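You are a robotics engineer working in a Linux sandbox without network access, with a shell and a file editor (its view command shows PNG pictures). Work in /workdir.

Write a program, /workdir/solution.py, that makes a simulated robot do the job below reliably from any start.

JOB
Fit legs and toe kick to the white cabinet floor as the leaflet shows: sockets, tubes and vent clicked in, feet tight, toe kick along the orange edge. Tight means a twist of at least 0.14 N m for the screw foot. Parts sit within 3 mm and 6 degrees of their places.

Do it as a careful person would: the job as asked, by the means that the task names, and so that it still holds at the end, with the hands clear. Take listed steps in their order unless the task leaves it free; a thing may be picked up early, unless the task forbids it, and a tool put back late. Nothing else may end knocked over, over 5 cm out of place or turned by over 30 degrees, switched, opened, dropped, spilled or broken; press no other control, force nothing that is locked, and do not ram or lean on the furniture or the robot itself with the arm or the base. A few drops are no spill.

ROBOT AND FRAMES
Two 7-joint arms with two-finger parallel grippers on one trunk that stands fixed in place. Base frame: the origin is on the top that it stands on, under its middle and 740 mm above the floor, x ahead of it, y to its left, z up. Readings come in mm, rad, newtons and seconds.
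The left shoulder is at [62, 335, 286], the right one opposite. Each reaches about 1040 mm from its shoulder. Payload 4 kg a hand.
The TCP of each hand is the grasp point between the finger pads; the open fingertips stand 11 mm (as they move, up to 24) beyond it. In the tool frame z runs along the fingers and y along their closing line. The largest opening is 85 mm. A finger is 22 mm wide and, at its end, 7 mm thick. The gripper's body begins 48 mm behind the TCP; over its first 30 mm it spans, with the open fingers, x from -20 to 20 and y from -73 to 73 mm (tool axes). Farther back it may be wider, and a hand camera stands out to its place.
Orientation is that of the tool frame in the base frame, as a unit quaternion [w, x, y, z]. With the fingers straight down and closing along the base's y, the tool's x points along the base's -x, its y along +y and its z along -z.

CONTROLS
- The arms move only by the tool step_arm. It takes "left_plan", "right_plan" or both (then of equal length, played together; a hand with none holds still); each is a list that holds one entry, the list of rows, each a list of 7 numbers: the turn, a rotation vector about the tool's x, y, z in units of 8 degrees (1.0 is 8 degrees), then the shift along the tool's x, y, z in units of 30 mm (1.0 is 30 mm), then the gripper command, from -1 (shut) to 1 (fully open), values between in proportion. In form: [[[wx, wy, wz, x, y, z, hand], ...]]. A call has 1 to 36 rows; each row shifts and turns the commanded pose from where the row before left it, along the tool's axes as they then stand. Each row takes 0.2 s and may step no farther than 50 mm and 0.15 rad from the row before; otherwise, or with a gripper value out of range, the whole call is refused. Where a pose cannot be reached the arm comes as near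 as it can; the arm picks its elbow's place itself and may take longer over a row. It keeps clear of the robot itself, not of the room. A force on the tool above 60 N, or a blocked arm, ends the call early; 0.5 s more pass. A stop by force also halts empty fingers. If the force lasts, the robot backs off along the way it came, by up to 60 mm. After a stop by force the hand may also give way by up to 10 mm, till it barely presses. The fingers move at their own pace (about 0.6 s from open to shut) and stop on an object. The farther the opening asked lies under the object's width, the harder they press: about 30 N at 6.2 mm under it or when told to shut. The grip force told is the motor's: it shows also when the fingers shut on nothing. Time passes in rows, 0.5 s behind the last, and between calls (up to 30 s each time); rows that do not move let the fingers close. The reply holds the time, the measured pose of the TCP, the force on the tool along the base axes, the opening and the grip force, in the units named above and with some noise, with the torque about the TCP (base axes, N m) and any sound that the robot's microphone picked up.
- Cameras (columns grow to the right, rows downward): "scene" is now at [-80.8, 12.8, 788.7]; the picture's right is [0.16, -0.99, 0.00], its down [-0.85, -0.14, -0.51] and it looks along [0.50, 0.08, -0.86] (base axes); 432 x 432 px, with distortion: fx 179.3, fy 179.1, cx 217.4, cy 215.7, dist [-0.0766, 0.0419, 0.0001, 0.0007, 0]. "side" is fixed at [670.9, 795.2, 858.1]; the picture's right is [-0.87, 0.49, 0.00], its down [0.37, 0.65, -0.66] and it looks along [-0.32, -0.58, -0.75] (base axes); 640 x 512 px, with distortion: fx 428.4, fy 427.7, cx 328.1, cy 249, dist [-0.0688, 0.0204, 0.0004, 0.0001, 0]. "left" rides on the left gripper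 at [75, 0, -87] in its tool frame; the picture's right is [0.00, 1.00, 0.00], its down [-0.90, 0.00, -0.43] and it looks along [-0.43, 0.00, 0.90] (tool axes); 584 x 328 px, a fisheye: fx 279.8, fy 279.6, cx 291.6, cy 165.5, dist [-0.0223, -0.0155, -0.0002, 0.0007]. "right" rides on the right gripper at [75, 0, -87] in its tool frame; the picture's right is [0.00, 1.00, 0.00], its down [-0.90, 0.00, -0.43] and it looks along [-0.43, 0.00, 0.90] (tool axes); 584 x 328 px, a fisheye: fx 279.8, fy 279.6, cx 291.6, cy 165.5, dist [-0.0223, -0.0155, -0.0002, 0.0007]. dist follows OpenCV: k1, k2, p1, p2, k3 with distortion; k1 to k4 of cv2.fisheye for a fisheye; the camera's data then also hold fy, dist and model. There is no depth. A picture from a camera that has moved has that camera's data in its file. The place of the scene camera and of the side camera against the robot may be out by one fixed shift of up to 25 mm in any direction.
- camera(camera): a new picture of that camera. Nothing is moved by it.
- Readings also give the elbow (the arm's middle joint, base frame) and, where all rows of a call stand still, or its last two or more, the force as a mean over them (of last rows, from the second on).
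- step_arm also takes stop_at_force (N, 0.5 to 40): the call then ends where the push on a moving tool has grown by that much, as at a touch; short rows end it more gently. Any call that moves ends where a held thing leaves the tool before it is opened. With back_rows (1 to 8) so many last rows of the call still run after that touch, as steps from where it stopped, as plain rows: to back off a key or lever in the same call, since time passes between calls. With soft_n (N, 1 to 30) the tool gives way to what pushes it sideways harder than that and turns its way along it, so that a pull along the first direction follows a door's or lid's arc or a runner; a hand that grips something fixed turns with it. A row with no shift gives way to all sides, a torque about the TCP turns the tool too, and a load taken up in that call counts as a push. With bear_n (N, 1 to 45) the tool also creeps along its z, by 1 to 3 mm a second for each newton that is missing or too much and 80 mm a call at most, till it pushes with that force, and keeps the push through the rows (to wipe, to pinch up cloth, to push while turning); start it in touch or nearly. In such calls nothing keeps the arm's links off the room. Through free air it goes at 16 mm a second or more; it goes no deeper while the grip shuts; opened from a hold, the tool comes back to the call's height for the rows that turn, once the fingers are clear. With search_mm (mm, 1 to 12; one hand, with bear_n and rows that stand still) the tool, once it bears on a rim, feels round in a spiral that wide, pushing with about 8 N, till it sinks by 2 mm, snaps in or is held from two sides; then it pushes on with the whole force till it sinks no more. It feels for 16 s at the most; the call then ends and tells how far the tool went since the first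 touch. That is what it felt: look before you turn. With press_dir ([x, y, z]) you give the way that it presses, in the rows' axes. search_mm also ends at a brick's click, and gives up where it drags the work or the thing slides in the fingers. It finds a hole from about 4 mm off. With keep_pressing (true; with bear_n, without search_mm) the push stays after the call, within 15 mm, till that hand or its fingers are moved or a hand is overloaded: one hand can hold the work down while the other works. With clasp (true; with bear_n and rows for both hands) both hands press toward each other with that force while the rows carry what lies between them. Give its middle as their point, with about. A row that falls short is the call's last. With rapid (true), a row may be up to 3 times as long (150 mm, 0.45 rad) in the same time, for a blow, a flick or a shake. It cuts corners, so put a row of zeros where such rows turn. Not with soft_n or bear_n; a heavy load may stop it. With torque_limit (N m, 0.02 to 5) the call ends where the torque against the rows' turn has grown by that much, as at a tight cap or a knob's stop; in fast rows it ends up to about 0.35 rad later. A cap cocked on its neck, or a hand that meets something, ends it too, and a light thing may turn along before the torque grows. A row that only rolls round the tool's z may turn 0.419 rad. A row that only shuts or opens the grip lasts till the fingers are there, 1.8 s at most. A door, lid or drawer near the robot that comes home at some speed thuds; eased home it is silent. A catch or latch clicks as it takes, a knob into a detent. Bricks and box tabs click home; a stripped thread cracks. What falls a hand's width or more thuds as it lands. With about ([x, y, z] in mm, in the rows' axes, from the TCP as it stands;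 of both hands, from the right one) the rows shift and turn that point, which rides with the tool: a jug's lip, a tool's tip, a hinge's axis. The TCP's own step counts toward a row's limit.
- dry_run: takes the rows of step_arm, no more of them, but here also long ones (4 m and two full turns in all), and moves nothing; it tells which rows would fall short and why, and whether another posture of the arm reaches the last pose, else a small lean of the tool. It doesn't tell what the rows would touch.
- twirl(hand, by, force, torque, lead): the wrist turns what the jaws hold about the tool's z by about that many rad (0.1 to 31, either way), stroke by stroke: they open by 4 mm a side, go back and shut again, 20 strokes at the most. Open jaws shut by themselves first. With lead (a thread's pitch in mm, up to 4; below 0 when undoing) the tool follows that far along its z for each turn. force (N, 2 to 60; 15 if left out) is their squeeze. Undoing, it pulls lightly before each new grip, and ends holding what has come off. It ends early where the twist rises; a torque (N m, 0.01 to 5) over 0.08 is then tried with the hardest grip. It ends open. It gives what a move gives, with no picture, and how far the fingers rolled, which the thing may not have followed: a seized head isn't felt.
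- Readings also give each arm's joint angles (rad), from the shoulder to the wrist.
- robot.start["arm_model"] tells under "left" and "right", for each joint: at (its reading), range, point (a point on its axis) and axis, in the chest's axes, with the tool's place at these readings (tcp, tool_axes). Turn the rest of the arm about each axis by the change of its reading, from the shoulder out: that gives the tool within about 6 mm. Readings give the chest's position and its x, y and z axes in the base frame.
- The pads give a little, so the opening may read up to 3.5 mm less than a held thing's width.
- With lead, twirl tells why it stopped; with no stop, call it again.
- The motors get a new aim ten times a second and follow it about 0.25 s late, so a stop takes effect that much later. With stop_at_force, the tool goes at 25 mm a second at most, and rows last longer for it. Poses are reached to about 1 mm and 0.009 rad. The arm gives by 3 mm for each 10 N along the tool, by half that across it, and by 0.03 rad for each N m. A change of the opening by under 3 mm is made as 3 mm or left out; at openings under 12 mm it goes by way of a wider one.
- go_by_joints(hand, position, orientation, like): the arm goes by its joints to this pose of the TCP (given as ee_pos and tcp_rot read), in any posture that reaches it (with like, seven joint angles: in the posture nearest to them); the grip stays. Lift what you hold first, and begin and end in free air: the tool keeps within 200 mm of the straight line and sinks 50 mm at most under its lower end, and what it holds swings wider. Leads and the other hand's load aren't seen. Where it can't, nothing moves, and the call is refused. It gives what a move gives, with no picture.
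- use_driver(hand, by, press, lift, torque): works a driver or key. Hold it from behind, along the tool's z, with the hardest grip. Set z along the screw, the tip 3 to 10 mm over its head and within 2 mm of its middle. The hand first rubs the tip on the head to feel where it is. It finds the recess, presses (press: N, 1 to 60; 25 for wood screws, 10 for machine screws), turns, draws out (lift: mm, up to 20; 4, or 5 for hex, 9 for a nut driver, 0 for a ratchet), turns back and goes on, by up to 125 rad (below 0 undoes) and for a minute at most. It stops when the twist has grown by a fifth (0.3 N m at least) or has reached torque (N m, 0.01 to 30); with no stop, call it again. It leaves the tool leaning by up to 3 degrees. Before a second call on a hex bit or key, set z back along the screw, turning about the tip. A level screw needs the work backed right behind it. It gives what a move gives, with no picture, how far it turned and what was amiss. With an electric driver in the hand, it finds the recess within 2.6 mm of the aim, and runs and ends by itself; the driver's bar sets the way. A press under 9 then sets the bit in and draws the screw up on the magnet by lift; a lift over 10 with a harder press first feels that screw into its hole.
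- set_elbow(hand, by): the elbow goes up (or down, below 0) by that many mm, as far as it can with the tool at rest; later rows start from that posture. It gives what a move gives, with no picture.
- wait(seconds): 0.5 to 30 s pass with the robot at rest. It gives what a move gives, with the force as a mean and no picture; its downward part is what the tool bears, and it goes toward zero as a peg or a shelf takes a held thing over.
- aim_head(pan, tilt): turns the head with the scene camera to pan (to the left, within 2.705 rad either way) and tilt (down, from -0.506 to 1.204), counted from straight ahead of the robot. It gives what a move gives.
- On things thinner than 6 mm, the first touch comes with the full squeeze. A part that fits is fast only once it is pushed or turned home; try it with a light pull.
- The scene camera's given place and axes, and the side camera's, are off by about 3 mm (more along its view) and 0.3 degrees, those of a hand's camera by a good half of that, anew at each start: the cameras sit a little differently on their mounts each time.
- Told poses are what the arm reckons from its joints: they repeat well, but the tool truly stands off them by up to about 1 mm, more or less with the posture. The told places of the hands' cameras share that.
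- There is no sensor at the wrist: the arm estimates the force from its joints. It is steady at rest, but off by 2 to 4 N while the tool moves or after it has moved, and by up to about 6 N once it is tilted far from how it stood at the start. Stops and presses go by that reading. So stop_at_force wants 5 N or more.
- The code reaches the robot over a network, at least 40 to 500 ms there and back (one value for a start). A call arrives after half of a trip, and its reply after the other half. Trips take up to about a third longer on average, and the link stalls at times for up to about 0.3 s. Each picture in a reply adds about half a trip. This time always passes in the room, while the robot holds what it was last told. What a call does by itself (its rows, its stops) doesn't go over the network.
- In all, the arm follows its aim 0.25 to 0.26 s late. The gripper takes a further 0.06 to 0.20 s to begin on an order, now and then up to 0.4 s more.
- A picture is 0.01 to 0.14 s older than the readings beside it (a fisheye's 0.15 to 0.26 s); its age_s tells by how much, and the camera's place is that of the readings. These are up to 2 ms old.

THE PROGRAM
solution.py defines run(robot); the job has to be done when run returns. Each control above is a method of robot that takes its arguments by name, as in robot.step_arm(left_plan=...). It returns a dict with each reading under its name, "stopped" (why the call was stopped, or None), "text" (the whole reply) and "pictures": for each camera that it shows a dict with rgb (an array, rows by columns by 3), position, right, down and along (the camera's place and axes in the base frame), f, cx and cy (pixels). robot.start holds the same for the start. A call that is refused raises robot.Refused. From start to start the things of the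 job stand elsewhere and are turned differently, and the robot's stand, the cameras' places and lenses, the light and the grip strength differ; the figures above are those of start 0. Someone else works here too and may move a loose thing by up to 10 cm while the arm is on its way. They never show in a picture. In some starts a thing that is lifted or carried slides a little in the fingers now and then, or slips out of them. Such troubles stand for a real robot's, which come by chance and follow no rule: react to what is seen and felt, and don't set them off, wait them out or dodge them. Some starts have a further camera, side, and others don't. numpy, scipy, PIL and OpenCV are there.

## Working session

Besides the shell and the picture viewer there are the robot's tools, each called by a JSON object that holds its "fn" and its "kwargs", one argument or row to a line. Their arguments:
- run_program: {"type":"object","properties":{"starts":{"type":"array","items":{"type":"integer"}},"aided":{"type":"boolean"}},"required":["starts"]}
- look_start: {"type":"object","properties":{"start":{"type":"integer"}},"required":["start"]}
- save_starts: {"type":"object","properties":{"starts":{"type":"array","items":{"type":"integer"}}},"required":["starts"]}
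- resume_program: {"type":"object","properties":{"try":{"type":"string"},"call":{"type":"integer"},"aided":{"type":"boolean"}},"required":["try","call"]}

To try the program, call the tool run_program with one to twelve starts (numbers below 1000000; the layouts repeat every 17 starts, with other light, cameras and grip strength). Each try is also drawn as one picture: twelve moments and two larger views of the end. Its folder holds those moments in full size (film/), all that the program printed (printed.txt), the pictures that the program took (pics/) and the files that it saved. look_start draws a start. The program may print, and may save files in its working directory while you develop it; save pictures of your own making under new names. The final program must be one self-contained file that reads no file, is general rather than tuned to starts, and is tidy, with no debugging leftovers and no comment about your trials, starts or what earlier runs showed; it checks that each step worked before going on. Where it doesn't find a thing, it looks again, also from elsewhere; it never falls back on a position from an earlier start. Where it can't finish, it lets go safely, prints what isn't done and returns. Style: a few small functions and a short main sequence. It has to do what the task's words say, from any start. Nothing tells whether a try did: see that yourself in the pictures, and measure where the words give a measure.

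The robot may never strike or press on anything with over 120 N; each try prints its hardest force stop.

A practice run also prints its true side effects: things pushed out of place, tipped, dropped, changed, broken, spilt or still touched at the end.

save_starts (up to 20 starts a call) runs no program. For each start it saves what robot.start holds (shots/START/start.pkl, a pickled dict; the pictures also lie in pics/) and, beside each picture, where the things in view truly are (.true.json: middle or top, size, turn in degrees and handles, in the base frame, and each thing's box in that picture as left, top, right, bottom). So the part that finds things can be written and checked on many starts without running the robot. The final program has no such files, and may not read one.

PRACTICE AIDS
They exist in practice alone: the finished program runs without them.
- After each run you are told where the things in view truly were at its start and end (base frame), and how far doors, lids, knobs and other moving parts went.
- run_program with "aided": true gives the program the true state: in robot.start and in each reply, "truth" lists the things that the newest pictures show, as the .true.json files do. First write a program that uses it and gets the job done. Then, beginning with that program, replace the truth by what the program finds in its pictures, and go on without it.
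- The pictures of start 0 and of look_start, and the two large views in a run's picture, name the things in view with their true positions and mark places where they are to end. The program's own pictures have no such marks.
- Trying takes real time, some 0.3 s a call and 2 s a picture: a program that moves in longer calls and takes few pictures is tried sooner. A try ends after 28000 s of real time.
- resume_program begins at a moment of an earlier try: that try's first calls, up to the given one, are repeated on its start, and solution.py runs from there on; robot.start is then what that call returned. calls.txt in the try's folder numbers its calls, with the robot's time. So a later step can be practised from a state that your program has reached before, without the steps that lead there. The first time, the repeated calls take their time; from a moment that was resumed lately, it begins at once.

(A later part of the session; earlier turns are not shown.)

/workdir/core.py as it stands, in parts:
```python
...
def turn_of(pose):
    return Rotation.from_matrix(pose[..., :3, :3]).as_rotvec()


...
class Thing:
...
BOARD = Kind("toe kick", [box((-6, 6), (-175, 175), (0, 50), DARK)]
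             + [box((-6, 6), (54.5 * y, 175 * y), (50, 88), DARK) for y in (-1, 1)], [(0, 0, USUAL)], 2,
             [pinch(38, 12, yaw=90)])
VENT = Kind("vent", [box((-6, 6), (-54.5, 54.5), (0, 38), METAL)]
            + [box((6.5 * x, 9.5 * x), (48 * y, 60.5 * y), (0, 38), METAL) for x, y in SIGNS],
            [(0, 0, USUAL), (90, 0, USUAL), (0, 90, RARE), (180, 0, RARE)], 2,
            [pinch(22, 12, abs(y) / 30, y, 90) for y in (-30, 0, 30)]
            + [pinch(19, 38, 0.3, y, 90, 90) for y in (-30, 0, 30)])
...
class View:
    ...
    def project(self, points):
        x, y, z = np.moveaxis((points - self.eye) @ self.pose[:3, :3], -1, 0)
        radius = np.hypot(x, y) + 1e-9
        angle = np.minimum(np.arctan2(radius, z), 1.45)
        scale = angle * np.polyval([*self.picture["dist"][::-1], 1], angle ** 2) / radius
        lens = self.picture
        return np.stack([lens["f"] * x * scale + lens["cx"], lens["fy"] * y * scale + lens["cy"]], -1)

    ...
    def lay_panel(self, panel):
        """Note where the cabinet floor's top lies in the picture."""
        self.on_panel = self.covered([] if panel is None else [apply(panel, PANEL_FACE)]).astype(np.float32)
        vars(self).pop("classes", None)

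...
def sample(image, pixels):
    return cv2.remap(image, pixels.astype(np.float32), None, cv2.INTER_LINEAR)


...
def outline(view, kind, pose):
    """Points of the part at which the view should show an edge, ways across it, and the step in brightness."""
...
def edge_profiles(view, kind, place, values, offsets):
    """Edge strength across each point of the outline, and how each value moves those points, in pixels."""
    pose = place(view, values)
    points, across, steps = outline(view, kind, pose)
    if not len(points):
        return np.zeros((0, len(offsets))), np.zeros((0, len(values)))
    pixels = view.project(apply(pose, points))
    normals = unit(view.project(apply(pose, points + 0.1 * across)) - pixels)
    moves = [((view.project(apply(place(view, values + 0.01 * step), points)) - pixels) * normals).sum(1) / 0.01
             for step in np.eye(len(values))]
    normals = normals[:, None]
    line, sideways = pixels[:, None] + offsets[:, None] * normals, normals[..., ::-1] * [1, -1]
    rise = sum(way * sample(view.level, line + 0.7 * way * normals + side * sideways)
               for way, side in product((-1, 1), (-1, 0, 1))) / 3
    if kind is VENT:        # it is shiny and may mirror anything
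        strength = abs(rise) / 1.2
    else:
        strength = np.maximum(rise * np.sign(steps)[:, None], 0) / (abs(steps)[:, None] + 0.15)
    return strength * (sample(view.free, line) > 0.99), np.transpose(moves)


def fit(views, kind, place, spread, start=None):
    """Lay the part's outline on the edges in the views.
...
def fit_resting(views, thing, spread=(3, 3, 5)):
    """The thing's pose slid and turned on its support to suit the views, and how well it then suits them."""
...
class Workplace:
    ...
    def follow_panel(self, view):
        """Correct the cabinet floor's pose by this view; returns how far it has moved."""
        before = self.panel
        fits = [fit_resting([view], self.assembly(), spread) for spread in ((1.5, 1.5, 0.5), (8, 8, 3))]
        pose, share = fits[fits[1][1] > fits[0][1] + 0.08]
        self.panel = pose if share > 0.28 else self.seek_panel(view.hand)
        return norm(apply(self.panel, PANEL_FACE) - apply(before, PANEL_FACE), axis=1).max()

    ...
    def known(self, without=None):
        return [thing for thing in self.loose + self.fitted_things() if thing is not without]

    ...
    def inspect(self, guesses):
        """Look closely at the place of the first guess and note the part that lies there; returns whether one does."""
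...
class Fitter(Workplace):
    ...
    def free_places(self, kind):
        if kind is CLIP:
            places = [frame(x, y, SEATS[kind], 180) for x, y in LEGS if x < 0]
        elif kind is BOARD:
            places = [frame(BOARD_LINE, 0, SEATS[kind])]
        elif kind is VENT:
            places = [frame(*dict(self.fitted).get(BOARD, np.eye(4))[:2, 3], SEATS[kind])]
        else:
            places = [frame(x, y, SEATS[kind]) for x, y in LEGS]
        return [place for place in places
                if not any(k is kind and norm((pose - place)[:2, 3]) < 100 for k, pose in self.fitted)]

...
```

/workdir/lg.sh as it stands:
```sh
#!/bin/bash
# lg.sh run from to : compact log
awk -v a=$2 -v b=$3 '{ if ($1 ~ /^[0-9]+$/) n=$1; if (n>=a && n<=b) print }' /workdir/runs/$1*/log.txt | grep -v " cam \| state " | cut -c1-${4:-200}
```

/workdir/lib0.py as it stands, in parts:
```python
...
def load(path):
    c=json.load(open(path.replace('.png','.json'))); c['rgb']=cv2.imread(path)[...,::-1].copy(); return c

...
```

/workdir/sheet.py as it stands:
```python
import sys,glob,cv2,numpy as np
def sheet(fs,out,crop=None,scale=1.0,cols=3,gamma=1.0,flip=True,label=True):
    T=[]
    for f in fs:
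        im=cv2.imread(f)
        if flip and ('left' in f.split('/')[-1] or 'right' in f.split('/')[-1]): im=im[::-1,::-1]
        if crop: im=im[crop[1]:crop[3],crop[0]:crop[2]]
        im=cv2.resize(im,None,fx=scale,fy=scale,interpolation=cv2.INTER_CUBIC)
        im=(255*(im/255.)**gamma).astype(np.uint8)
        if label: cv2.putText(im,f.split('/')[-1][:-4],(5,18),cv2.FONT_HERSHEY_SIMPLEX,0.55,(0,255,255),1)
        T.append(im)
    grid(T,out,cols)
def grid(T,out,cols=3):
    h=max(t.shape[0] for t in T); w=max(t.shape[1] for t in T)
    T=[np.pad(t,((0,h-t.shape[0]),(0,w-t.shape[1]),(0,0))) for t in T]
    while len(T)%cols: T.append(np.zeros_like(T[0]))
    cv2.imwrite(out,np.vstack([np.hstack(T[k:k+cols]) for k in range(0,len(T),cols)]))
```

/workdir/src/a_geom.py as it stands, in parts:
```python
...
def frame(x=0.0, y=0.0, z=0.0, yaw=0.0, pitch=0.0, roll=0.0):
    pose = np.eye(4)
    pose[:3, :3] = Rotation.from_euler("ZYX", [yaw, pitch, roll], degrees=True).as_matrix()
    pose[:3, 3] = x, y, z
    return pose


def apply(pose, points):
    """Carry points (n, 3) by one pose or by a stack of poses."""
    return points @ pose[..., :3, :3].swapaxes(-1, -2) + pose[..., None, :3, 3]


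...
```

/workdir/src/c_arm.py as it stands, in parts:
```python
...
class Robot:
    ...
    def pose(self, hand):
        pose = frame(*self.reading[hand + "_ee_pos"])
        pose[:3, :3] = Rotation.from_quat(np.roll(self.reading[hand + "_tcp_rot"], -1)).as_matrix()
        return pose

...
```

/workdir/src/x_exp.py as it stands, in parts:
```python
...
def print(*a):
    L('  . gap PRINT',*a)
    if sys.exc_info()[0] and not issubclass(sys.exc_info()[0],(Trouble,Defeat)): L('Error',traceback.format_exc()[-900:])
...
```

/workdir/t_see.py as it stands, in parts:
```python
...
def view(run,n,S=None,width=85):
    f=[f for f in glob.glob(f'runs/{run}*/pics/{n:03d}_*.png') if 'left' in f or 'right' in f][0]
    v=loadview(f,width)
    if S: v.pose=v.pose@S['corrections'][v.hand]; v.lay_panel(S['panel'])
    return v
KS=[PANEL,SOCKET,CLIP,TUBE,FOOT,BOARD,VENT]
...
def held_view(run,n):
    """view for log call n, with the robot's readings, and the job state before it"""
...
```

```bash
cd /workdir; ./lg.sh 033_start112 410 583 200 | grep -v "cabinet floor" | awk '{ if ($1 ~ /^[0-9]+$/) n=$1; if (!(n>424 && n<541 && $1 ~ /^[0-9]+$/)) print }' | head -110
```

```text
  . gap after foot(253.0,274.7,93.0) yaw0.5 up1.00 T(-1.0,1.7,-0.0) y-38.0 t0
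  . choose 0.3 right toe kick(476.2,-189.6,44.6) yaw3.7 up1.00 T(-1.8,3.4,0.6) y-87.0 t0 fit=True w12 toolz(-0.00,0.00,-1.00) hold(0,0,55) 
411 1322 step r (252.8,271.7,193.8) F(1,-1,-1) w22.0  
412 1326 go_b r (476.8,-190.4,176.6) F(1,-1,-2) w22.0  
413 1327 go_b r (476.6,-189.6,125.6) F(1,-2,-1) w22.0  
  . fit_resting 0.27 d(-7.0,-3.1,0.0) toe kick(469.2,-192.7,44.6) yaw-0.7 up1.00 T(-8.8,0.3,0.6) y-87.0 t0 
416 1332 step r (472.1,-191.7,73.9) F(2,-1,2) w22.0 stop=12 stopp:row 14 (right): F
417 1334 step r (471.0,-191.8,74.0) F(2,-2,0) w22.0  
418 1336 step r (470.9,-192.3,143.8) F(1,-1,-2) w22.0  
  . gap after foot(253.0,274.7,93.0) yaw0.5 up1.00 T(-1.0,1.7,-0.0) y-38.0 t0
  !! TROUBLE the fingers did not get hold of the toe kick
  . gap PRINT Trying again: the fingers did not get hold of the toe kick.
  . choose 0.5 right toe kick(469.2,-192.7,44.6) yaw-0.7 up1.00 T(-8.8,0.3,0.6) y-87.0 t0 fit=True w12 toolz(-0.00,-0.00,-1.00) hold(0,-0,55) 
421 1339 step r (470.9,-192.2,143.5) F(1,-0,-2) w22.0  
422 1349 go_b r (469.1,-192.7,126.0) F(1,-1,-1) w22.0  
  . fit_resting 0.30 d(-3.4,-3.6,-0.0) toe kick(465.8,-196.3,44.6) yaw4.0 up1.00 T(-12.2,-3.3,0.6) y-87.0 t0 
  . gap after foot(253.0,274.7,93.0) yaw0.5 up1.00 T(-1.0,1.7,-0.0) y-38.0 t0
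  !! TROUBLE the fingers did not get hold of the toe kick
  . gap PRINT Trying again: the fingers did not get hold of the toe kick.
  . choose 0.5 right toe kick(465.8,-196.3,44.6) yaw4.0 up1.00 T(-12.2,-3.3,0.6) y-87.0 t0 fit=True w12 toolz(-0.00,0.00,-1.00) hold(0,0,55) 
  . fit_resting 0.36 d(1.4,3.4,0.0) toe kick(467.2,-192.9,44.6) yaw-1.2 up1.00 T(-10.8,0.1,0.6) y-87.0 t0 
  . gap after foot(253.0,274.7,93.0) yaw0.5 up1.00 T(-1.0,1.7,-0.0) y-38.0 t0
  !! TROUBLE the fingers did not get hold of the toe kick
  . gap PRINT Trying again: the fingers did not get hold of the toe kick.
  . choose 2.0 right toe kick(467.2,-192.9,44.6) yaw-1.2 up1.00 T(-10.8,0.1,0.6) y-87.0 t0 fit=True w12 toolz(-0.00,-0.00,-1.00) hold(-0,0,55) 
  . fit_resting 0.31 d(-1.1,-2.9,-0.0) toe kick(466.2,-195.7,44.6) yaw3.6 up1.00 T(-11.8,-2.7,0.6) y-87.0 t0 
  . gap after foot(253.0,274.7,93.0) yaw0.5 up1.00 T(-1.0,1.7,-0.0) y-38.0 t0
  !! TROUBLE the fingers did not get hold of the toe kick
  . gap PRINT Trying again: the fingers did not get hold of the toe kick.
  . choose 2.0 right toe kick(466.2,-195.7,44.6) yaw3.6 up1.00 T(-11.8,-2.7,0.6) y-87.0 t0 fit=True w12 toolz(-0.00,0.00,-1.00) hold(0,0,55) 
  . fit_resting 0.35 d(1.3,3.1,0.0) toe kick(467.4,-192.7,44.6) yaw-1.2 up1.00 T(-10.6,0.3,0.6) y-87.0 t0 
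  . gap after foot(253.0,274.7,93.0) yaw0.5 up1.00 T(-1.0,1.7,-0.0) y-38.0 t0
  !! TROUBLE the fingers did not get hold of the toe kick
  . gap PRINT Trying again: the fingers did not get hold of the toe kick.
  . choose 3.5 right toe kick(467.4,-192.7,44.6) yaw-1.2 up1.00 T(-10.6,0.3,0.6) y-87.0 t0 fit=True w12 toolz(-0.00,-0.00,-1.00) hold(0,0,55) 
  . fit_resting 0.32 d(-0.8,-3.7,0.0) toe kick(466.6,-196.4,44.6) yaw3.6 up1.00 T(-11.4,-3.4,0.6) y-87.0 t0 
  . gap after foot(253.0,274.7,93.0) yaw0.5 up1.00 T(-1.0,1.7,-0.0) y-38.0 t0
  !! TROUBLE the fingers did not get hold of the toe kick
  . gap PRINT Trying again: the fingers did not get hold of the toe kick.
  . choose 3.7 right toe kick(466.6,-196.4,44.6) yaw3.6 up1.00 T(-11.4,-3.4,0.6) y-87.0 t0 fit=True w12 toolz(-0.02,0.26,-0.97) hold(0,-5,57) 
  . fit_resting 0.36 d(1.4,3.4,0.0) toe kick(468.1,-192.9,44.6) yaw-0.8 up1.00 T(-9.9,0.1,0.6) y-87.0 t0 
  . gap after foot(253.0,274.7,93.0) yaw0.5 up1.00 T(-1.0,1.7,-0.0) y-38.0 t0
  !! TROUBLE the fingers did not get hold of the toe kick
  . gap PRINT Trying again: the fingers did not get hold of the toe kick.
  . choose 4.9 right toe kick(468.1,-192.9,44.6) yaw-0.8 up1.00 T(-9.9,0.1,0.6) y-87.0 t0 fit=True w12 toolz(-0.00,-0.00,-1.00) hold(0,0,55) 
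  . fit_resting 0.32 d(-1.8,-4.4,0.0) toe kick(466.2,-197.3,44.6) yaw3.7 up1.00 T(-11.8,-4.3,0.6) y-87.0 t0 
  . gap after foot(253.0,274.7,93.0) yaw0.5 up1.00 T(-1.0,1.7,-0.0) y-38.0 t0
  !! TROUBLE the fingers did not get hold of the toe kick
  . gap PRINT Trying again: the fingers did not get hold of the toe kick.
  . choose 0.8 right toe kick(466.2,-197.3,44.6) yaw3.7 up1.00 T(-11.8,-4.3,0.6) y-87.0 t0 fit=True w12 toolz(-0.02,0.26,-0.97) hold(0,-6,60) 
  . fit_resting 0.31 d(0.8,0.7,-0.0) toe kick(467.0,-196.6,44.6) yaw4.4 up1.00 T(-11.0,-3.6,0.6) y-87.0 t0 
  . gap after foot(253.0,274.7,93.0) yaw0.5 up1.00 T(-1.0,1.7,-0.0) y-38.0 t0
  !! TROUBLE the fingers did not get hold of the toe kick
  . gap PRINT Trying again: the fingers did not get hold of the toe kick.
  . choose 5.3 right toe kick(467.0,-196.6,44.6) yaw4.4 up1.00 T(-11.0,-3.6,0.6) y-87.0 t0 fit=True w12 toolz(-0.02,0.26,-0.97) hold(0,-5,57) 
  . fit_resting 0.26 d(-2.1,3.5,0.0) toe kick(464.9,-193.1,44.6) yaw4.6 up1.00 T(-13.1,-0.1,0.6) y-87.0 t0 
  . gap after foot(253.0,274.7,93.0) yaw0.5 up1.00 T(-1.0,1.7,-0.0) y-38.0 t0
  !! TROUBLE the fingers did not get hold of the toe kick
  . gap PRINT Trying again: the fingers did not get hold of the toe kick.
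  . choose 3.6 right toe kick(464.9,-193.1,44.6) yaw4.6 up1.00 T(-13.1,-0.1,0.6) y-87.0 t0 fit=True w12 toolz(0.02,-0.26,-0.97) hold(0,5,57) 
  . fit_resting 0.37 d(-0.2,10.1,0.0) toe kick(464.7,-183.0,44.6) yaw3.4 up1.00 T(-13.3,10.0,0.6) y-87.0 t0 
  . choose 0.2 right toe kick(464.7,-183.0,44.6) yaw3.4 up1.00 T(-13.3,10.0,0.6) y-87.0 t0 fit=True w12 toolz(0.00,-0.00,-1.00) hold(0,0,55) 
  . fit_resting 0.33 d(1.9,-2.3,-0.0) toe kick(466.6,-185.3,44.6) yaw-1.0 up1.00 T(-11.4,7.7,0.6) y-87.0 t0 
  . gap after foot(253.0,274.7,93.0) yaw0.5 up1.00 T(-1.0,1.7,-0.0) y-38.0 t0
  !! TROUBLE the fingers did not get hold of the toe kick
  . gap PRINT Trying again: the fingers did not get hold of the toe kick.
  . choose 0.7 right toe kick(466.6,-185.3,44.6) yaw-1.0 up1.00 T(-11.4,7.7,0.6) y-87.0 t0 fit=True w12 toolz(-0.00,-0.26,-0.97) hold(0,5,57) 
  . fit_resting 0.25 d(2.1,2.2,-0.0) toe kick(468.7,-183.1,44.6) yaw-1.5 up1.00 T(-9.3,9.9,0.6) y-87.0 t0 
  . gap after foot(253.0,274.7,93.0) yaw0.5 up1.00 T(-1.0,1.7,-0.0) y-38.0 t0
  !! TROUBLE the fingers did not get hold of the toe kick
  . gap PRINT Trying again: the fingers did not get hold of the toe kick.
  . choose 2.0 right toe kick(468.7,-183.1,44.6) yaw-1.5 up1.00 T(-9.3,9.9,0.6) y-87.0 t0 fit=True w12 toolz(-0.01,-0.26,-0.97) hold(-0,5,57) 
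  . fit_resting 0.21 d(-2.6,0.3,-0.0) toe kick(466.1,-182.8,44.6) yaw-5.0 up1.00 T(-11.9,10.2,0.6) y-87.0 t0 
  . find toe kick 0.79(479,-192,10) 0.69(480,-219,10) 0.49(488,-147,10) 0.47(488,-129,10) [4s]
541 1602 go_b r (486.6,-179.4,171.5) F(-0,0,-0) w84.7  
  . find toe kick 0.89(478,-191,10) 
  . ranked gap INSPECT 0.58(478,-191,43,u1.00) 0.36(479,-220,43,u1.00) toe kick(478.1,-192.0,43.7) yaw3.2 up1.00 T(0.1,1.0,-0.3) y-87.0 t0 
  . choose 1.8 right toe kick(478.1,-192.0,43.7) yaw3.2 up1.00 T(0.1,1.0,-0.3) y-87.0 t0 fit=True w12 toolz(0.00,-0.00,-1.00) hold(0,0,55) 
544 1616 step r (486.7,-179.8,171.4) F(0,1,-0) w22.0  
545 1619 go_b r (477.9,-192.2,125.2) F(1,1,-2) w22.0  
  . fit_resting 0.31 d(4.5,-1.1,0.0) toe kick(482.6,-193.0,43.7) yaw1.1 up1.00 T(4.6,-0.0,-0.3) y-87.0 t0 
548 1624 step r (482.4,-192.6,54.4) F(0,1,-1) w22.0 stop=12 
549 1626 step r (482.4,-192.6,54.2) F(0,1,-1) w11.9  
550 1629 step r (482.5,-193.1,124.1) F(1,0,-5) w11.9  
  . fit_held 0.88 d(0.5,1.0,-0.2)(-0.0,-0.3,0.0) toe kick(483.6,-193.1,113.6) yaw1.1 up1.00 T(1.6,0.9,-0.4) y-89.0 t0 
  . fit_held 0.88 d(0.5,1.0,-0.3)(-0.0,-0.3,0.0) toe kick(483.6,-193.1,113.7) yaw1.1 up1.00 T(1.6,0.9,-0.3) y-89.0 t0 
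  . destination toe kick(214.6,149.3,65.7) yaw0.5 up1.00 final=True q(1.3,0.6,-0.0,1.6,-0.0,1.0,0.3) 
553 1632 go_b r (482.6,-192.2,234.5) F(1,1,-5) w11.9  
554 1636 go_b r (213.4,149.6,196.2) F(2,-1,-3) w11.9  
555 1637 go_b r (213.2,149.7,145.6) F(0,-0,-3) w11.9  
  . fit_held 0.96 d(0.0,0.0,-0.0)(-0.0,-0.0,0.0) toe kick(214.2,149.7,135.7) yaw0.4 up1.00 T(0.2,0.7,-0.3) y-90.0 t1 
  . fit_held 0.96 d(0.0,0.0,-0.0)(-0.0,-0.0,0.0) toe kick(214.2,149.7,135.7) yaw0.4 up1.00 T(0.2,0.7,-0.3) y-90.0 t1 
  . hover toe kick(214.2,149.7,135.7) yaw0.4 up1.00 T(0.2,0.7,-0.3) y-90.0 t1
558 1644 step r (213.6,148.7,103.1) F(0,-2,-3) w11.9 stop=9 
559 1647 step r (213.4,149.4,89.3) F(-2,-1,-3) w11.9 stop=9 stopp:row 11 (right): F
560 1649 step r (213.3,151.0,88.8) F(-2,-2,10) w11.9 bear=12 
  !! TROUBLE the toe kick does not go all the way down
  . gap slip_on (-0.3,1.4,12.8) clicks 0
  . gap PRINT Trying again: the toe kick does not go all the way down.
561 1652 step r (213.1,148.4,133.6) F(0,1,-5) w11.9  
  . destination toe kick(214.6,149.5,65.7) yaw-179.6 up1.00 final=True q(1.3,0.6,-0.0,1.5,0.0,1.0,-2.8) 
562 1655 go_b r (213.9,149.1,244.4) F(1,0,-5) w11.9  
563 1664 go_b r (215.7,149.3,196.3) F(0,-1,-2) w11.9  
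564 1666 go_b r (215.8,149.4,145.6) F(1,-1,-2) w11.9  
  . fit_held 0.62 d(-0.4,-0.2,-0.1)(-0.0,-0.1,0.0) toe kick(215.0,149.7,135.8) yaw-179.4 up1.00 T(-1.0,1.7,-0.2) y91.0 t5 
  . fit_held 0.82 d(1.2,0.0,1.1)(-0.0,-6.8,0.0) toe kick(214.8,149.4,134.7) yaw-179.4 up0.99 T(-1.2,1.4,-1.3) y91.0 t5 
  . hover toe kick(214.8,149.4,135.7) yaw-179.4 up1.00 T(-1.2,1.4,-0.3) y91.0 t5
567 1672 step r (215.8,149.0,103.2) F(0,1,-3) w11.9 stop=9 
568 1675 step r (216.4,149.7,89.4) F(-2,-2,-2) w11.9 stop=9 stopp:row 11 (right): F
569 1678 step r (216.2,150.1,89.2) F(-2,-4,10) w11.9 bear=12 
```

```bash
cd /workdir; sed -n 20,60p dev.py; cat > t_b1.py <<'EOF'
from t_see import *
cams=pickle.load(open('runs/033_start112/cams.pk','rb')); print([n for n in cams if 405<n<430 or 540<n<560])
ims=[]
for n in (415,547):
    v,j=held_view('033_start112',n)
    b=[t for t in j.loose if t.kind is BOARD][0]
    T=frame(478,-193,0,3)
    im=(255*(v.picture['rgb'][...,::-1]/255.)**0.6).astype(np.uint8); im=cv2.resize(im,None,fx=2,fy=2,interpolation=cv2.INTER_CUBIC)
    v.scene=j.known(b)
    p,a,s=outline(v,BOARD,T)
    for u in v.project(apply(T,p)): cv2.circle(im,tuple((2*u+0.5).round().astype(int)),1,(0,0,255),-1)
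    ims.append(im); print(len(p),fit_resting([v],Thing(BOARD,T),(1,1,1))[1], b.pose[:3,3])
cv2.imwrite('v/a.png',np.vstack(ims))
EOF
python3 t_b1.py
```

```text
    for k,p in items if dots else []:
        pts=outline(v,k,p)[0]
        for u in v.project(apply(p,pts))@M[:,:2].T+M[:,2]: cv2.circle(o,(int(round(u[0]*16)),int(round(u[1]*16))),20,(0,0,255),-1,cv2.LINE_AA,4)
    return o
def label(o,t): cv2.putText(o,t,(3,14),cv2.FONT_HERSHEY_SIMPLEX,0.45,(0,255,255),1); return o
from sheet import grid
KN={'cabinet floor':PANEL,'leg socket':SOCKET,'toe kick clip':CLIP,'leg tube':TUBE,'screw foot':FOOT,'toe kick board':BOARD}
def truething(t):
    k=KN.get(t['name'],VENT); x,y,z=t['centre']; yaw=t['yaw']; z0=t['foot_top_z'][0]; h=t['foot_top_z'][1]-z0
    if k is TUBE: r=k.rests[1 if h<40 else 0]
    elif k is VENT: r=k.rests[1 if h<30 else 0]
    else: r=k.rests[0]
    return Thing(k,frame(x,y,z0,yaw+{PANEL:90,BOARD:90,VENT:90,CLIP:-90}.get(k,0))@r)
def truths(i):
    from truth import things
    return [truething(t) for t in things(i)]
[410, 415, 420, 424, 429, 543, 547, 552, 557]
219 0.4292237442922374 [ 476.25 -189.57    0.56]
216 0.41363636363636364 [ 478.1  -191.99   -0.32]
```

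View /workdir/v/a.png

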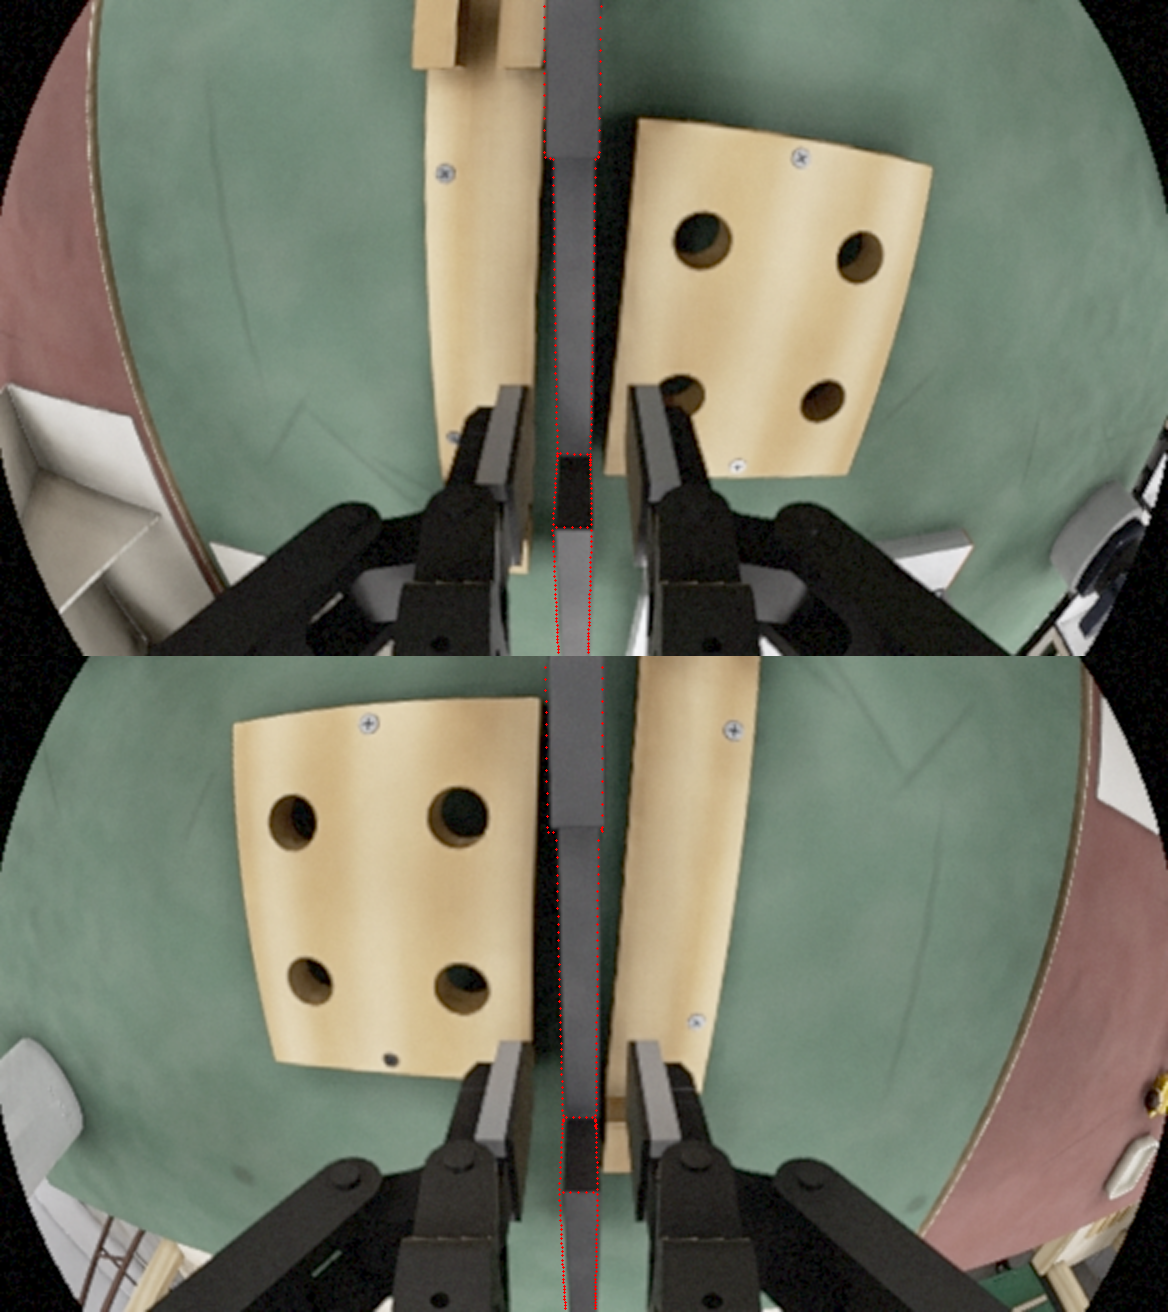

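```bash
cd /workdir; ls runs/033_start112/pics | tail -8; grep -c . runs/026_start14/log.txt; grep -h "fit_resting.*toe kick\|measure_board" runs/026*/log.txt runs/033*/log.txt | cut -c1-130 | grep fit_rest | head -60; ls runs/026_start14/*.pk | tail -3;  ls runs/0{21,22,23,24,25}*/cams.pk 2>/dev/null | wc -l
```

```text
692_right.json
692_right.png
696_right.json
696_right.png
704_right.json
704_right.png
707_right.json
707_right.png
784
  . fit_resting 0.88 d(1.8,-2.1,0.0) toe kick(514.4,-168.1,49.5) yaw0.0 up1.00 T(-0.6,1.9,-0.5) y-90.0 t0 
  . fit_resting 0.91 d(0.2,-3.9,-0.0) toe kick(515.0,-170.6,51.2) yaw-0.1 up1.00 T(0.0,-0.6,1.2) y-90.0 t0 
  . fit_resting 0.85 d(0.3,-0.5,-0.0) toe kick(466.0,-320.5,52.8) yaw0.0 up1.00 T(1.0,-0.5,2.8) y-90.0 t0 
  . fit_resting 0.86 d(1.3,-1.1,0.0) toe kick(514.7,-471.6,50.6) yaw0.1 up1.00 T(-0.3,-1.6,0.6) y-90.0 t0 
  . fit_resting 0.72 d(-0.2,2.1,0.0) toe kick(514.8,-166.2,46.9) yaw-0.0 up1.00 T(-0.2,3.8,-3.1) y-90.0 t0 
  . fit_resting 0.84 d(0.5,-0.7,0.0) toe kick(464.5,-120.1,51.2) yaw0.0 up1.00 T(-0.5,-0.1,1.2) y-90.0 t0 
  . fit_resting 0.81 d(3.6,0.3,-0.0) toe kick(515.4,-269.3,55.7) yaw0.2 up1.00 T(0.4,0.7,5.7) y-90.0 t0 
  . fit_resting 0.84 d(-0.6,-0.1,0.0) toe kick(514.8,-169.7,50.2) yaw0.0 up1.00 T(-0.2,0.3,0.2) y-90.0 t0 
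  . fit_resting 0.89 d(-0.6,-1.1,0.0) toe kick(515.1,-271.0,50.7) yaw0.1 up1.00 T(0.1,-1.0,0.7) y-90.0 t0 
  . fit_resting 0.90 d(-2.3,0.3,0.0) toe kick(464.6,-119.2,49.2) yaw0.1 up1.00 T(-0.4,0.8,-0.8) y-90.0 t0 
  . fit_resting 0.85 d(-0.1,-0.6,0.0) toe kick(515.8,-371.7,49.1) yaw0.0 up1.00 T(0.8,-1.7,-0.9) y-90.0 t0 
  . fit_resting 0.28 d(5.0,2.1,0.0) toe kick(483.0,-266.5,42.9) yaw-1.2 up1.00 T(7.0,0.5,-1.1) y-89.0 t0 
  . fit_resting 0.75 d(-2.9,-1.9,-0.0) toe kick(515.0,-171.4,55.1) yaw-0.0 up1.00 T(-0.0,-1.4,5.1) y-90.0 t0 
  . fit_resting 0.79 d(0.1,-1.1,0.0) toe kick(465.5,-118.4,49.9) yaw-0.1 up1.00 T(0.5,1.6,-0.1) y-90.0 t0 
  . fit_resting 0.85 d(-0.1,-1.8,-0.0) toe kick(515.2,-271.5,53.1) yaw0.1 up1.00 T(0.2,-1.5,3.1) y-90.0 t0 
  . fit_resting 0.86 d(0.6,-0.9,0.0) toe kick(514.6,-469.2,49.6) yaw0.1 up1.00 T(-0.4,0.8,-0.4) y-90.0 t0 
  . fit_resting 0.91 d(-0.0,-5.1,0.0) toe kick(464.8,-122.0,47.3) yaw-0.1 up1.00 T(-0.2,-2.0,-2.7) y-90.0 t0 
  . fit_resting 0.79 d(-1.5,-1.2,-0.0) toe kick(515.5,-266.8,55.3) yaw0.1 up1.00 T(0.5,3.2,5.3) y-90.0 t0 
  . fit_resting 0.83 d(1.9,-2.6,0.0) toe kick(515.6,-171.2,48.8) yaw0.1 up1.00 T(0.6,-1.2,-1.2) y-90.0 t0 
  . fit_resting 0.82 d(-1.3,-3.1,-0.0) toe kick(514.4,-372.8,53.2) yaw-0.0 up1.00 T(-0.6,-2.8,3.2) y-90.0 t0 
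  . fit_resting 0.95 d(-2.1,-0.6,-0.0) toe kick(515.0,-169.4,50.3) yaw0.0 up1.00 T(-0.0,0.6,0.3) y-90.0 t0 
  . fit_resting 0.27 d(-7.0,-3.1,0.0) toe kick(469.2,-192.7,44.6) yaw-0.7 up1.00 T(-8.8,0.3,0.6) y-87.0 t0 
  . fit_resting 0.30 d(-3.4,-3.6,-0.0) toe kick(465.8,-196.3,44.6) yaw4.0 up1.00 T(-12.2,-3.3,0.6) y-87.0 t0 
  . fit_resting 0.36 d(1.4,3.4,0.0) toe kick(467.2,-192.9,44.6) yaw-1.2 up1.00 T(-10.8,0.1,0.6) y-87.0 t0 
  . fit_resting 0.31 d(-1.1,-2.9,-0.0) toe kick(466.2,-195.7,44.6) yaw3.6 up1.00 T(-11.8,-2.7,0.6) y-87.0 t0 
  . fit_resting 0.35 d(1.3,3.1,0.0) toe kick(467.4,-192.7,44.6) yaw-1.2 up1.00 T(-10.6,0.3,0.6) y-87.0 t0 
  . fit_resting 0.32 d(-0.8,-3.7,0.0) toe kick(466.6,-196.4,44.6) yaw3.6 up1.00 T(-11.4,-3.4,0.6) y-87.0 t0 
  . fit_resting 0.36 d(1.4,3.4,0.0) toe kick(468.1,-192.9,44.6) yaw-0.8 up1.00 T(-9.9,0.1,0.6) y-87.0 t0 
  . fit_resting 0.32 d(-1.8,-4.4,0.0) toe kick(466.2,-197.3,44.6) yaw3.7 up1.00 T(-11.8,-4.3,0.6) y-87.0 t0 
  . fit_resting 0.31 d(0.8,0.7,-0.0) toe kick(467.0,-196.6,44.6) yaw4.4 up1.00 T(-11.0,-3.6,0.6) y-87.0 t0 
  . fit_resting 0.26 d(-2.1,3.5,0.0) toe kick(464.9,-193.1,44.6) yaw4.6 up1.00 T(-13.1,-0.1,0.6) y-87.0 t0 
  . fit_resting 0.37 d(-0.2,10.1,0.0) toe kick(464.7,-183.0,44.6) yaw3.4 up1.00 T(-13.3,10.0,0.6) y-87.0 t0 
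  . fit_resting 0.33 d(1.9,-2.3,-0.0) toe kick(466.6,-185.3,44.6) yaw-1.0 up1.00 T(-11.4,7.7,0.6) y-87.0 t0 
  . fit_resting 0.25 d(2.1,2.2,-0.0) toe kick(468.7,-183.1,44.6) yaw-1.5 up1.00 T(-9.3,9.9,0.6) y-87.0 t0 
  . fit_resting 0.21 d(-2.6,0.3,-0.0) toe kick(466.1,-182.8,44.6) yaw-5.0 up1.00 T(-11.9,10.2,0.6) y-87.0 t0 
  . fit_resting 0.31 d(4.5,-1.1,0.0) toe kick(482.6,-193.0,43.7) yaw1.1 up1.00 T(4.6,-0.0,-0.3) y-87.0 t0 
  . fit_resting 0.77 d(-1.8,1.0,0.0) toe kick(515.4,-167.8,49.0) yaw-0.0 up1.00 T(0.4,2.2,-1.0) y-90.0 t0 
runs/026_start14/state_76.pk
runs/026_start14/state_85.pk
runs/026_start14/state_96.pk
36
```

```bash
cd /workdir; cat > t_b2.py <<'EOF'
from t_see import *
import core
# collect toe-kick views
data=[]
for d in sorted(glob.glob('runs/026_*')+glob.glob('runs/033_*')):
    run=d[5:]
    if not os.path.exists(d+'/cams.pk'): continue
    cams=pickle.load(open(d+'/cams.pk','rb')); n=None
    for line in open(d+'/log.txt'):
        w=line.split()
        if len(w)>1 and w[1]=='cam': n=int(w[0])
        kind='hover' if 'fit_resting' in line and 'toe kick(' in line else 'meas' if 'measure_board' in line else None
        if not kind: continue
        try: v,j=held_view(run+'/../'+run+'/../'+run[:-1]+'['+run[-1]+']/.',n) if False else held_view(run,n)
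        except Exception as e: print(run,n,'ERR',e); continue
        T=cams[n].get('truth') or []
        b=[t for t in T if t['name']=='toe kick board']
        if not b: continue
        b=b[0]
        if kind=='hover':
            th=[t for t in j.loose if t.kind is BOARD]
            if not th: continue
            v.scene=j.known(th[0]); data.append((kind,run,n,v,th[0].pose,b))
        else:
            legs=np.array([t['centre'][:2] for t in T if t['name'] in('leg socket','leg tube')],float)
            P=j.panel; loc=apply(inv(P),np.c_[legs,0*legs[:,0]])[:,:2]; nom=np.sign(loc)*[59,125]
            if len({tuple(x) for x in nom})<3: continue
            a,c=nom-nom.mean(0),loc-loc.mean(0); yaw=np.arctan2((a[:,0]*c[:,1]-a[:,1]*c[:,0]).sum(),(a*c).sum())
            F=frame(*loc.mean(0),0,np.degrees(yaw))@frame(*-nom.mean(0)); tb=apply(inv(P@F),np.array([b['centre']],float))[0,:2]
            j.fitted=[e for e in j.fitted if e[0] not in(BOARD,VENT)]+[(BOARD,frame(-98,0,21.7))]+([(VENT,frame(-98,0,71.7))] if 'vent' in str([l for l in open(d+'/log.txt')][:0]) else [])
            j.panel=P@F; v.lay_panel(j.panel); j.seek_panel=lambda h:j.panel; j.follow_panel(v)
            data.append((kind,run,n,v,j.panel,tb))
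for e in data:
    for k in('free','classes'): vars(e[3]).pop(k,None)
    e[3].scene=[(KS.index(t.kind),t.pose) for t in e[3].scene]
pickle.dump(data,open('/tmp/board_views.pk','wb')); print(len(data),[e[0] for e in data].count('hover'))
EOF
time python3 t_b2.py
```

```text
Traceback (most recent call last):
  File "/workdir/t_b2.py", line 36, in <module>
    pickle.dump(data,open('/tmp/board_views.pk','wb')); print(len(data),[e[0] for e in data].count('hover'))
    ~~~~~~~~~~~^^^^^^^^^^^^^^^^^^^^^^^^^^^^^^^^^^^^^^^
AttributeError: Can't get local object 'job.<locals>.C'

real	4m2.581s
user	4m18.065s
sys	0m3.904s
```

```bash
cd /workdir; sed -i "s/for k in('free','classes'): vars/for k in('free','classes','after'): vars/" t_b2.py; time python3 t_b2.py
```

```text
132 37
real	3m57.607s
user	4m15.046s
sys	0m4.355s
```

```bash
cd /workdir; cat > t_b3.py <<'EOF'
from t_see import *
import core,inspect
data=pickle.load(open('/tmp/board_views.pk','rb'))
for e in data: e[3].scene=[Thing(KS[k],p) for k,p in e[3].scene]
base=inspect.getsource(core.edge_profiles)
def variant(expr,log=False):
    s=base.replace("    if kind is VENT:","    if kind is BOARD:\n        strength = %s\n    elif kind is VENT:"%expr)
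    if log: s=s.replace("    if kind is BOARD:","    mean = sum(sample(view.level, line + 0.7 * way * normals + side * sideways) for way, side in product((-1, 1), (-1, 0, 1))) / 6\n    if kind is BOARD:")
    exec(s,vars(core))
V={'now':("np.maximum(rise * np.sign(steps)[:, None], 0) / (abs(steps)[:, None] + 0.15)",0),
   'abs.65':("abs(rise)/0.65",0),
   'rel':("abs(rise)/(mean+0.15)",1),
   'rel.7':("0.7*abs(rise)/(mean+0.1)",1),
   'mix':("np.maximum(np.maximum(rise * np.sign(steps)[:, None], 0) / (abs(steps)[:, None] + 0.15), abs(rise)/0.4*(mean<0.45))",1)}
mode=sys.argv[1]
for name in sys.argv[2:]:
    variant(*V[name])
    if mode=='hover':
        out=[]
        for kind,run,n,v,pose,b in data:
            if kind!='hover': continue
            T=frame(*b['centre'][:2],pose[2,3],(b['yaw']+90+90)%180-90)
            if run=='033_start112' and n>415 and n!=547: pose=T@frame(*np.random.default_rng(n).normal(size=2)*2.5,0,0.5)
            p,sh=core.fit_resting([v],Thing(BOARD,pose),(3,3,5)); e=inv(T)@p
            out.append((sh,e[0,3],e[1,3],(np.degrees(turn_of(e)[2])+90)%180-90,b['centre'][2]<47))
        o=np.array(out); t=o[:,4]>0
        print(name,'stand: share min %.2f mean %.2f maxerr'%(o[~t,0].min(),o[~t,0].mean()),abs(o[~t,1:4]).max(0),'| table: share',o[t,0].round(2),'x',o[t,1].round(0),'maxerr',abs(o[t,1:4]).max(0))
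    else:
        for sx in (1,2.5):
            out=[]
            for kind,run,n,v,P,tb in data:
                if kind!='meas' or not run.startswith('033'): continue
                (x,y),sh,_=core.fit([v],BOARD,lambda _,values:P@frame(-98+values[0],values[1],21.7),(sx,10))
                out.append((sh,x-98-tb[0],y-tb[1],tb[0]))
            o=np.array(out); print(name,sx,len(o),'share %.2f'%o[:,0].mean(),'mean',o[:,1:3].mean(0),'sd',o[:,1:3].std(0),'max',abs(o[:,1:3]).max(0),'truth sd %.2f'%o[:,3].std())
EOF
python3 t_b3.py hover now abs.65 rel rel.7 mix & python3 t_b3.py meas now abs.65 rel rel.7 mix > /tmp/o2; wait; cat /tmp/o2
```

```text
now stand: share min 0.72 mean 0.84 maxerr [0.72 3.88 0.24] | table: share [0.26 0.27 0.3  0.42 0.19 0.33 0.21 0.44 0.23 0.21 0.32 0.31 0.42 0.32 0.26 0.3 ] x [  7.  -9. -12.  -0.   5.  -0.   6.   0.   6.   1.  -0.  -1.  -1.   2.   5.   5.] maxerr [12.3   4.09  3.71]
abs.65 stand: share min 0.78 mean 0.88 maxerr [0.71 3.98 0.23] | table: share [0.81 0.83 0.88 0.71 0.86 0.6  0.85 0.75 0.87 0.59 0.68 0.63 0.73 0.91 0.9  0.83] x [-0. -0.  1. -0.  1. -0.  1.  0.  1.  1. -0. -1. -1.  1.  0.  1.] maxerr [1.1  4.69 0.4 ]
rel stand: share min 0.73 mean 0.87 maxerr [0.7  3.75 0.26] | table: share [0.84 0.84 0.89 0.66 0.91 0.62 0.92 0.71 0.93 0.63 0.59 0.65 0.75 0.93 0.92 0.89] x [-0. -0.  1. -1.  1. -0.  1.  0.  1.  1. -0. -1. -1.  1.  0.  1.] maxerr [1.04 1.77 0.41]
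rel.7 stand: share min 0.67 mean 0.83 maxerr [0.69 3.8  0.28] | table: share [0.77 0.79 0.87 0.6  0.89 0.55 0.88 0.64 0.88 0.55 0.53 0.59 0.69 0.91 0.9  0.85] x [-0. -0.  1. -1.  1. -0.  1. -0.  1.  1. -0. -1. -1.  1.  0.  1.] maxerr [1.05 1.75 0.41]
mix stand: share min 0.73 mean 0.85 maxerr [0.72 4.11 0.24] | table: share [0.78 0.83 0.95 0.76 0.94 0.67 0.96 0.76 0.92 0.65 0.63 0.69 0.76 0.95 0.94 0.89] x [-0. -0.  1. -0.  1. -0.  1.  0.  1.  1. -0. -1. -1.  1.  0.  1.] maxerr [1.19 1.81 0.41]
now 1 31 share 0.59 mean [ 0.2  -0.02] sd [0.62 0.58] max [1.41 1.47] truth sd 0.97
now 2.5 31 share 0.58 mean [ 0.2  -0.02] sd [0.61 0.58] max [1.41 1.47] truth sd 0.97
abs.65 1 31 share 0.80 mean [0.14 0.14] sd [0.61 0.49] max [1.52 1.24] truth sd 0.97
abs.65 2.5 31 share 0.80 mean [0.13 0.14] sd [0.6  0.49] max [1.52 1.24] truth sd 0.97
rel 1 31 share 0.75 mean [0.16 0.13] sd [0.6  0.49] max [1.49 1.34] truth sd 0.97
rel 2.5 31 share 0.75 mean [0.16 0.13] sd [0.6  0.49] max [1.49 1.34] truth sd 0.97
rel.7 1 31 share 0.69 mean [0.16 0.14] sd [0.6  0.49] max [1.49 1.36] truth sd 0.97
rel.7 2.5 31 share 0.69 mean [0.16 0.14] sd [0.6  0.49] max [1.49 1.36] truth sd 0.97
mix 1 31 share 0.58 mean [ 0.2  -0.02] sd [0.61 0.57] max [1.4  1.46] truth sd 0.97
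mix 2.5 31 share 0.58 mean [ 0.2  -0.02] sd [0.61 0.57] max [1.4  1.45] truth sd 0.97
```

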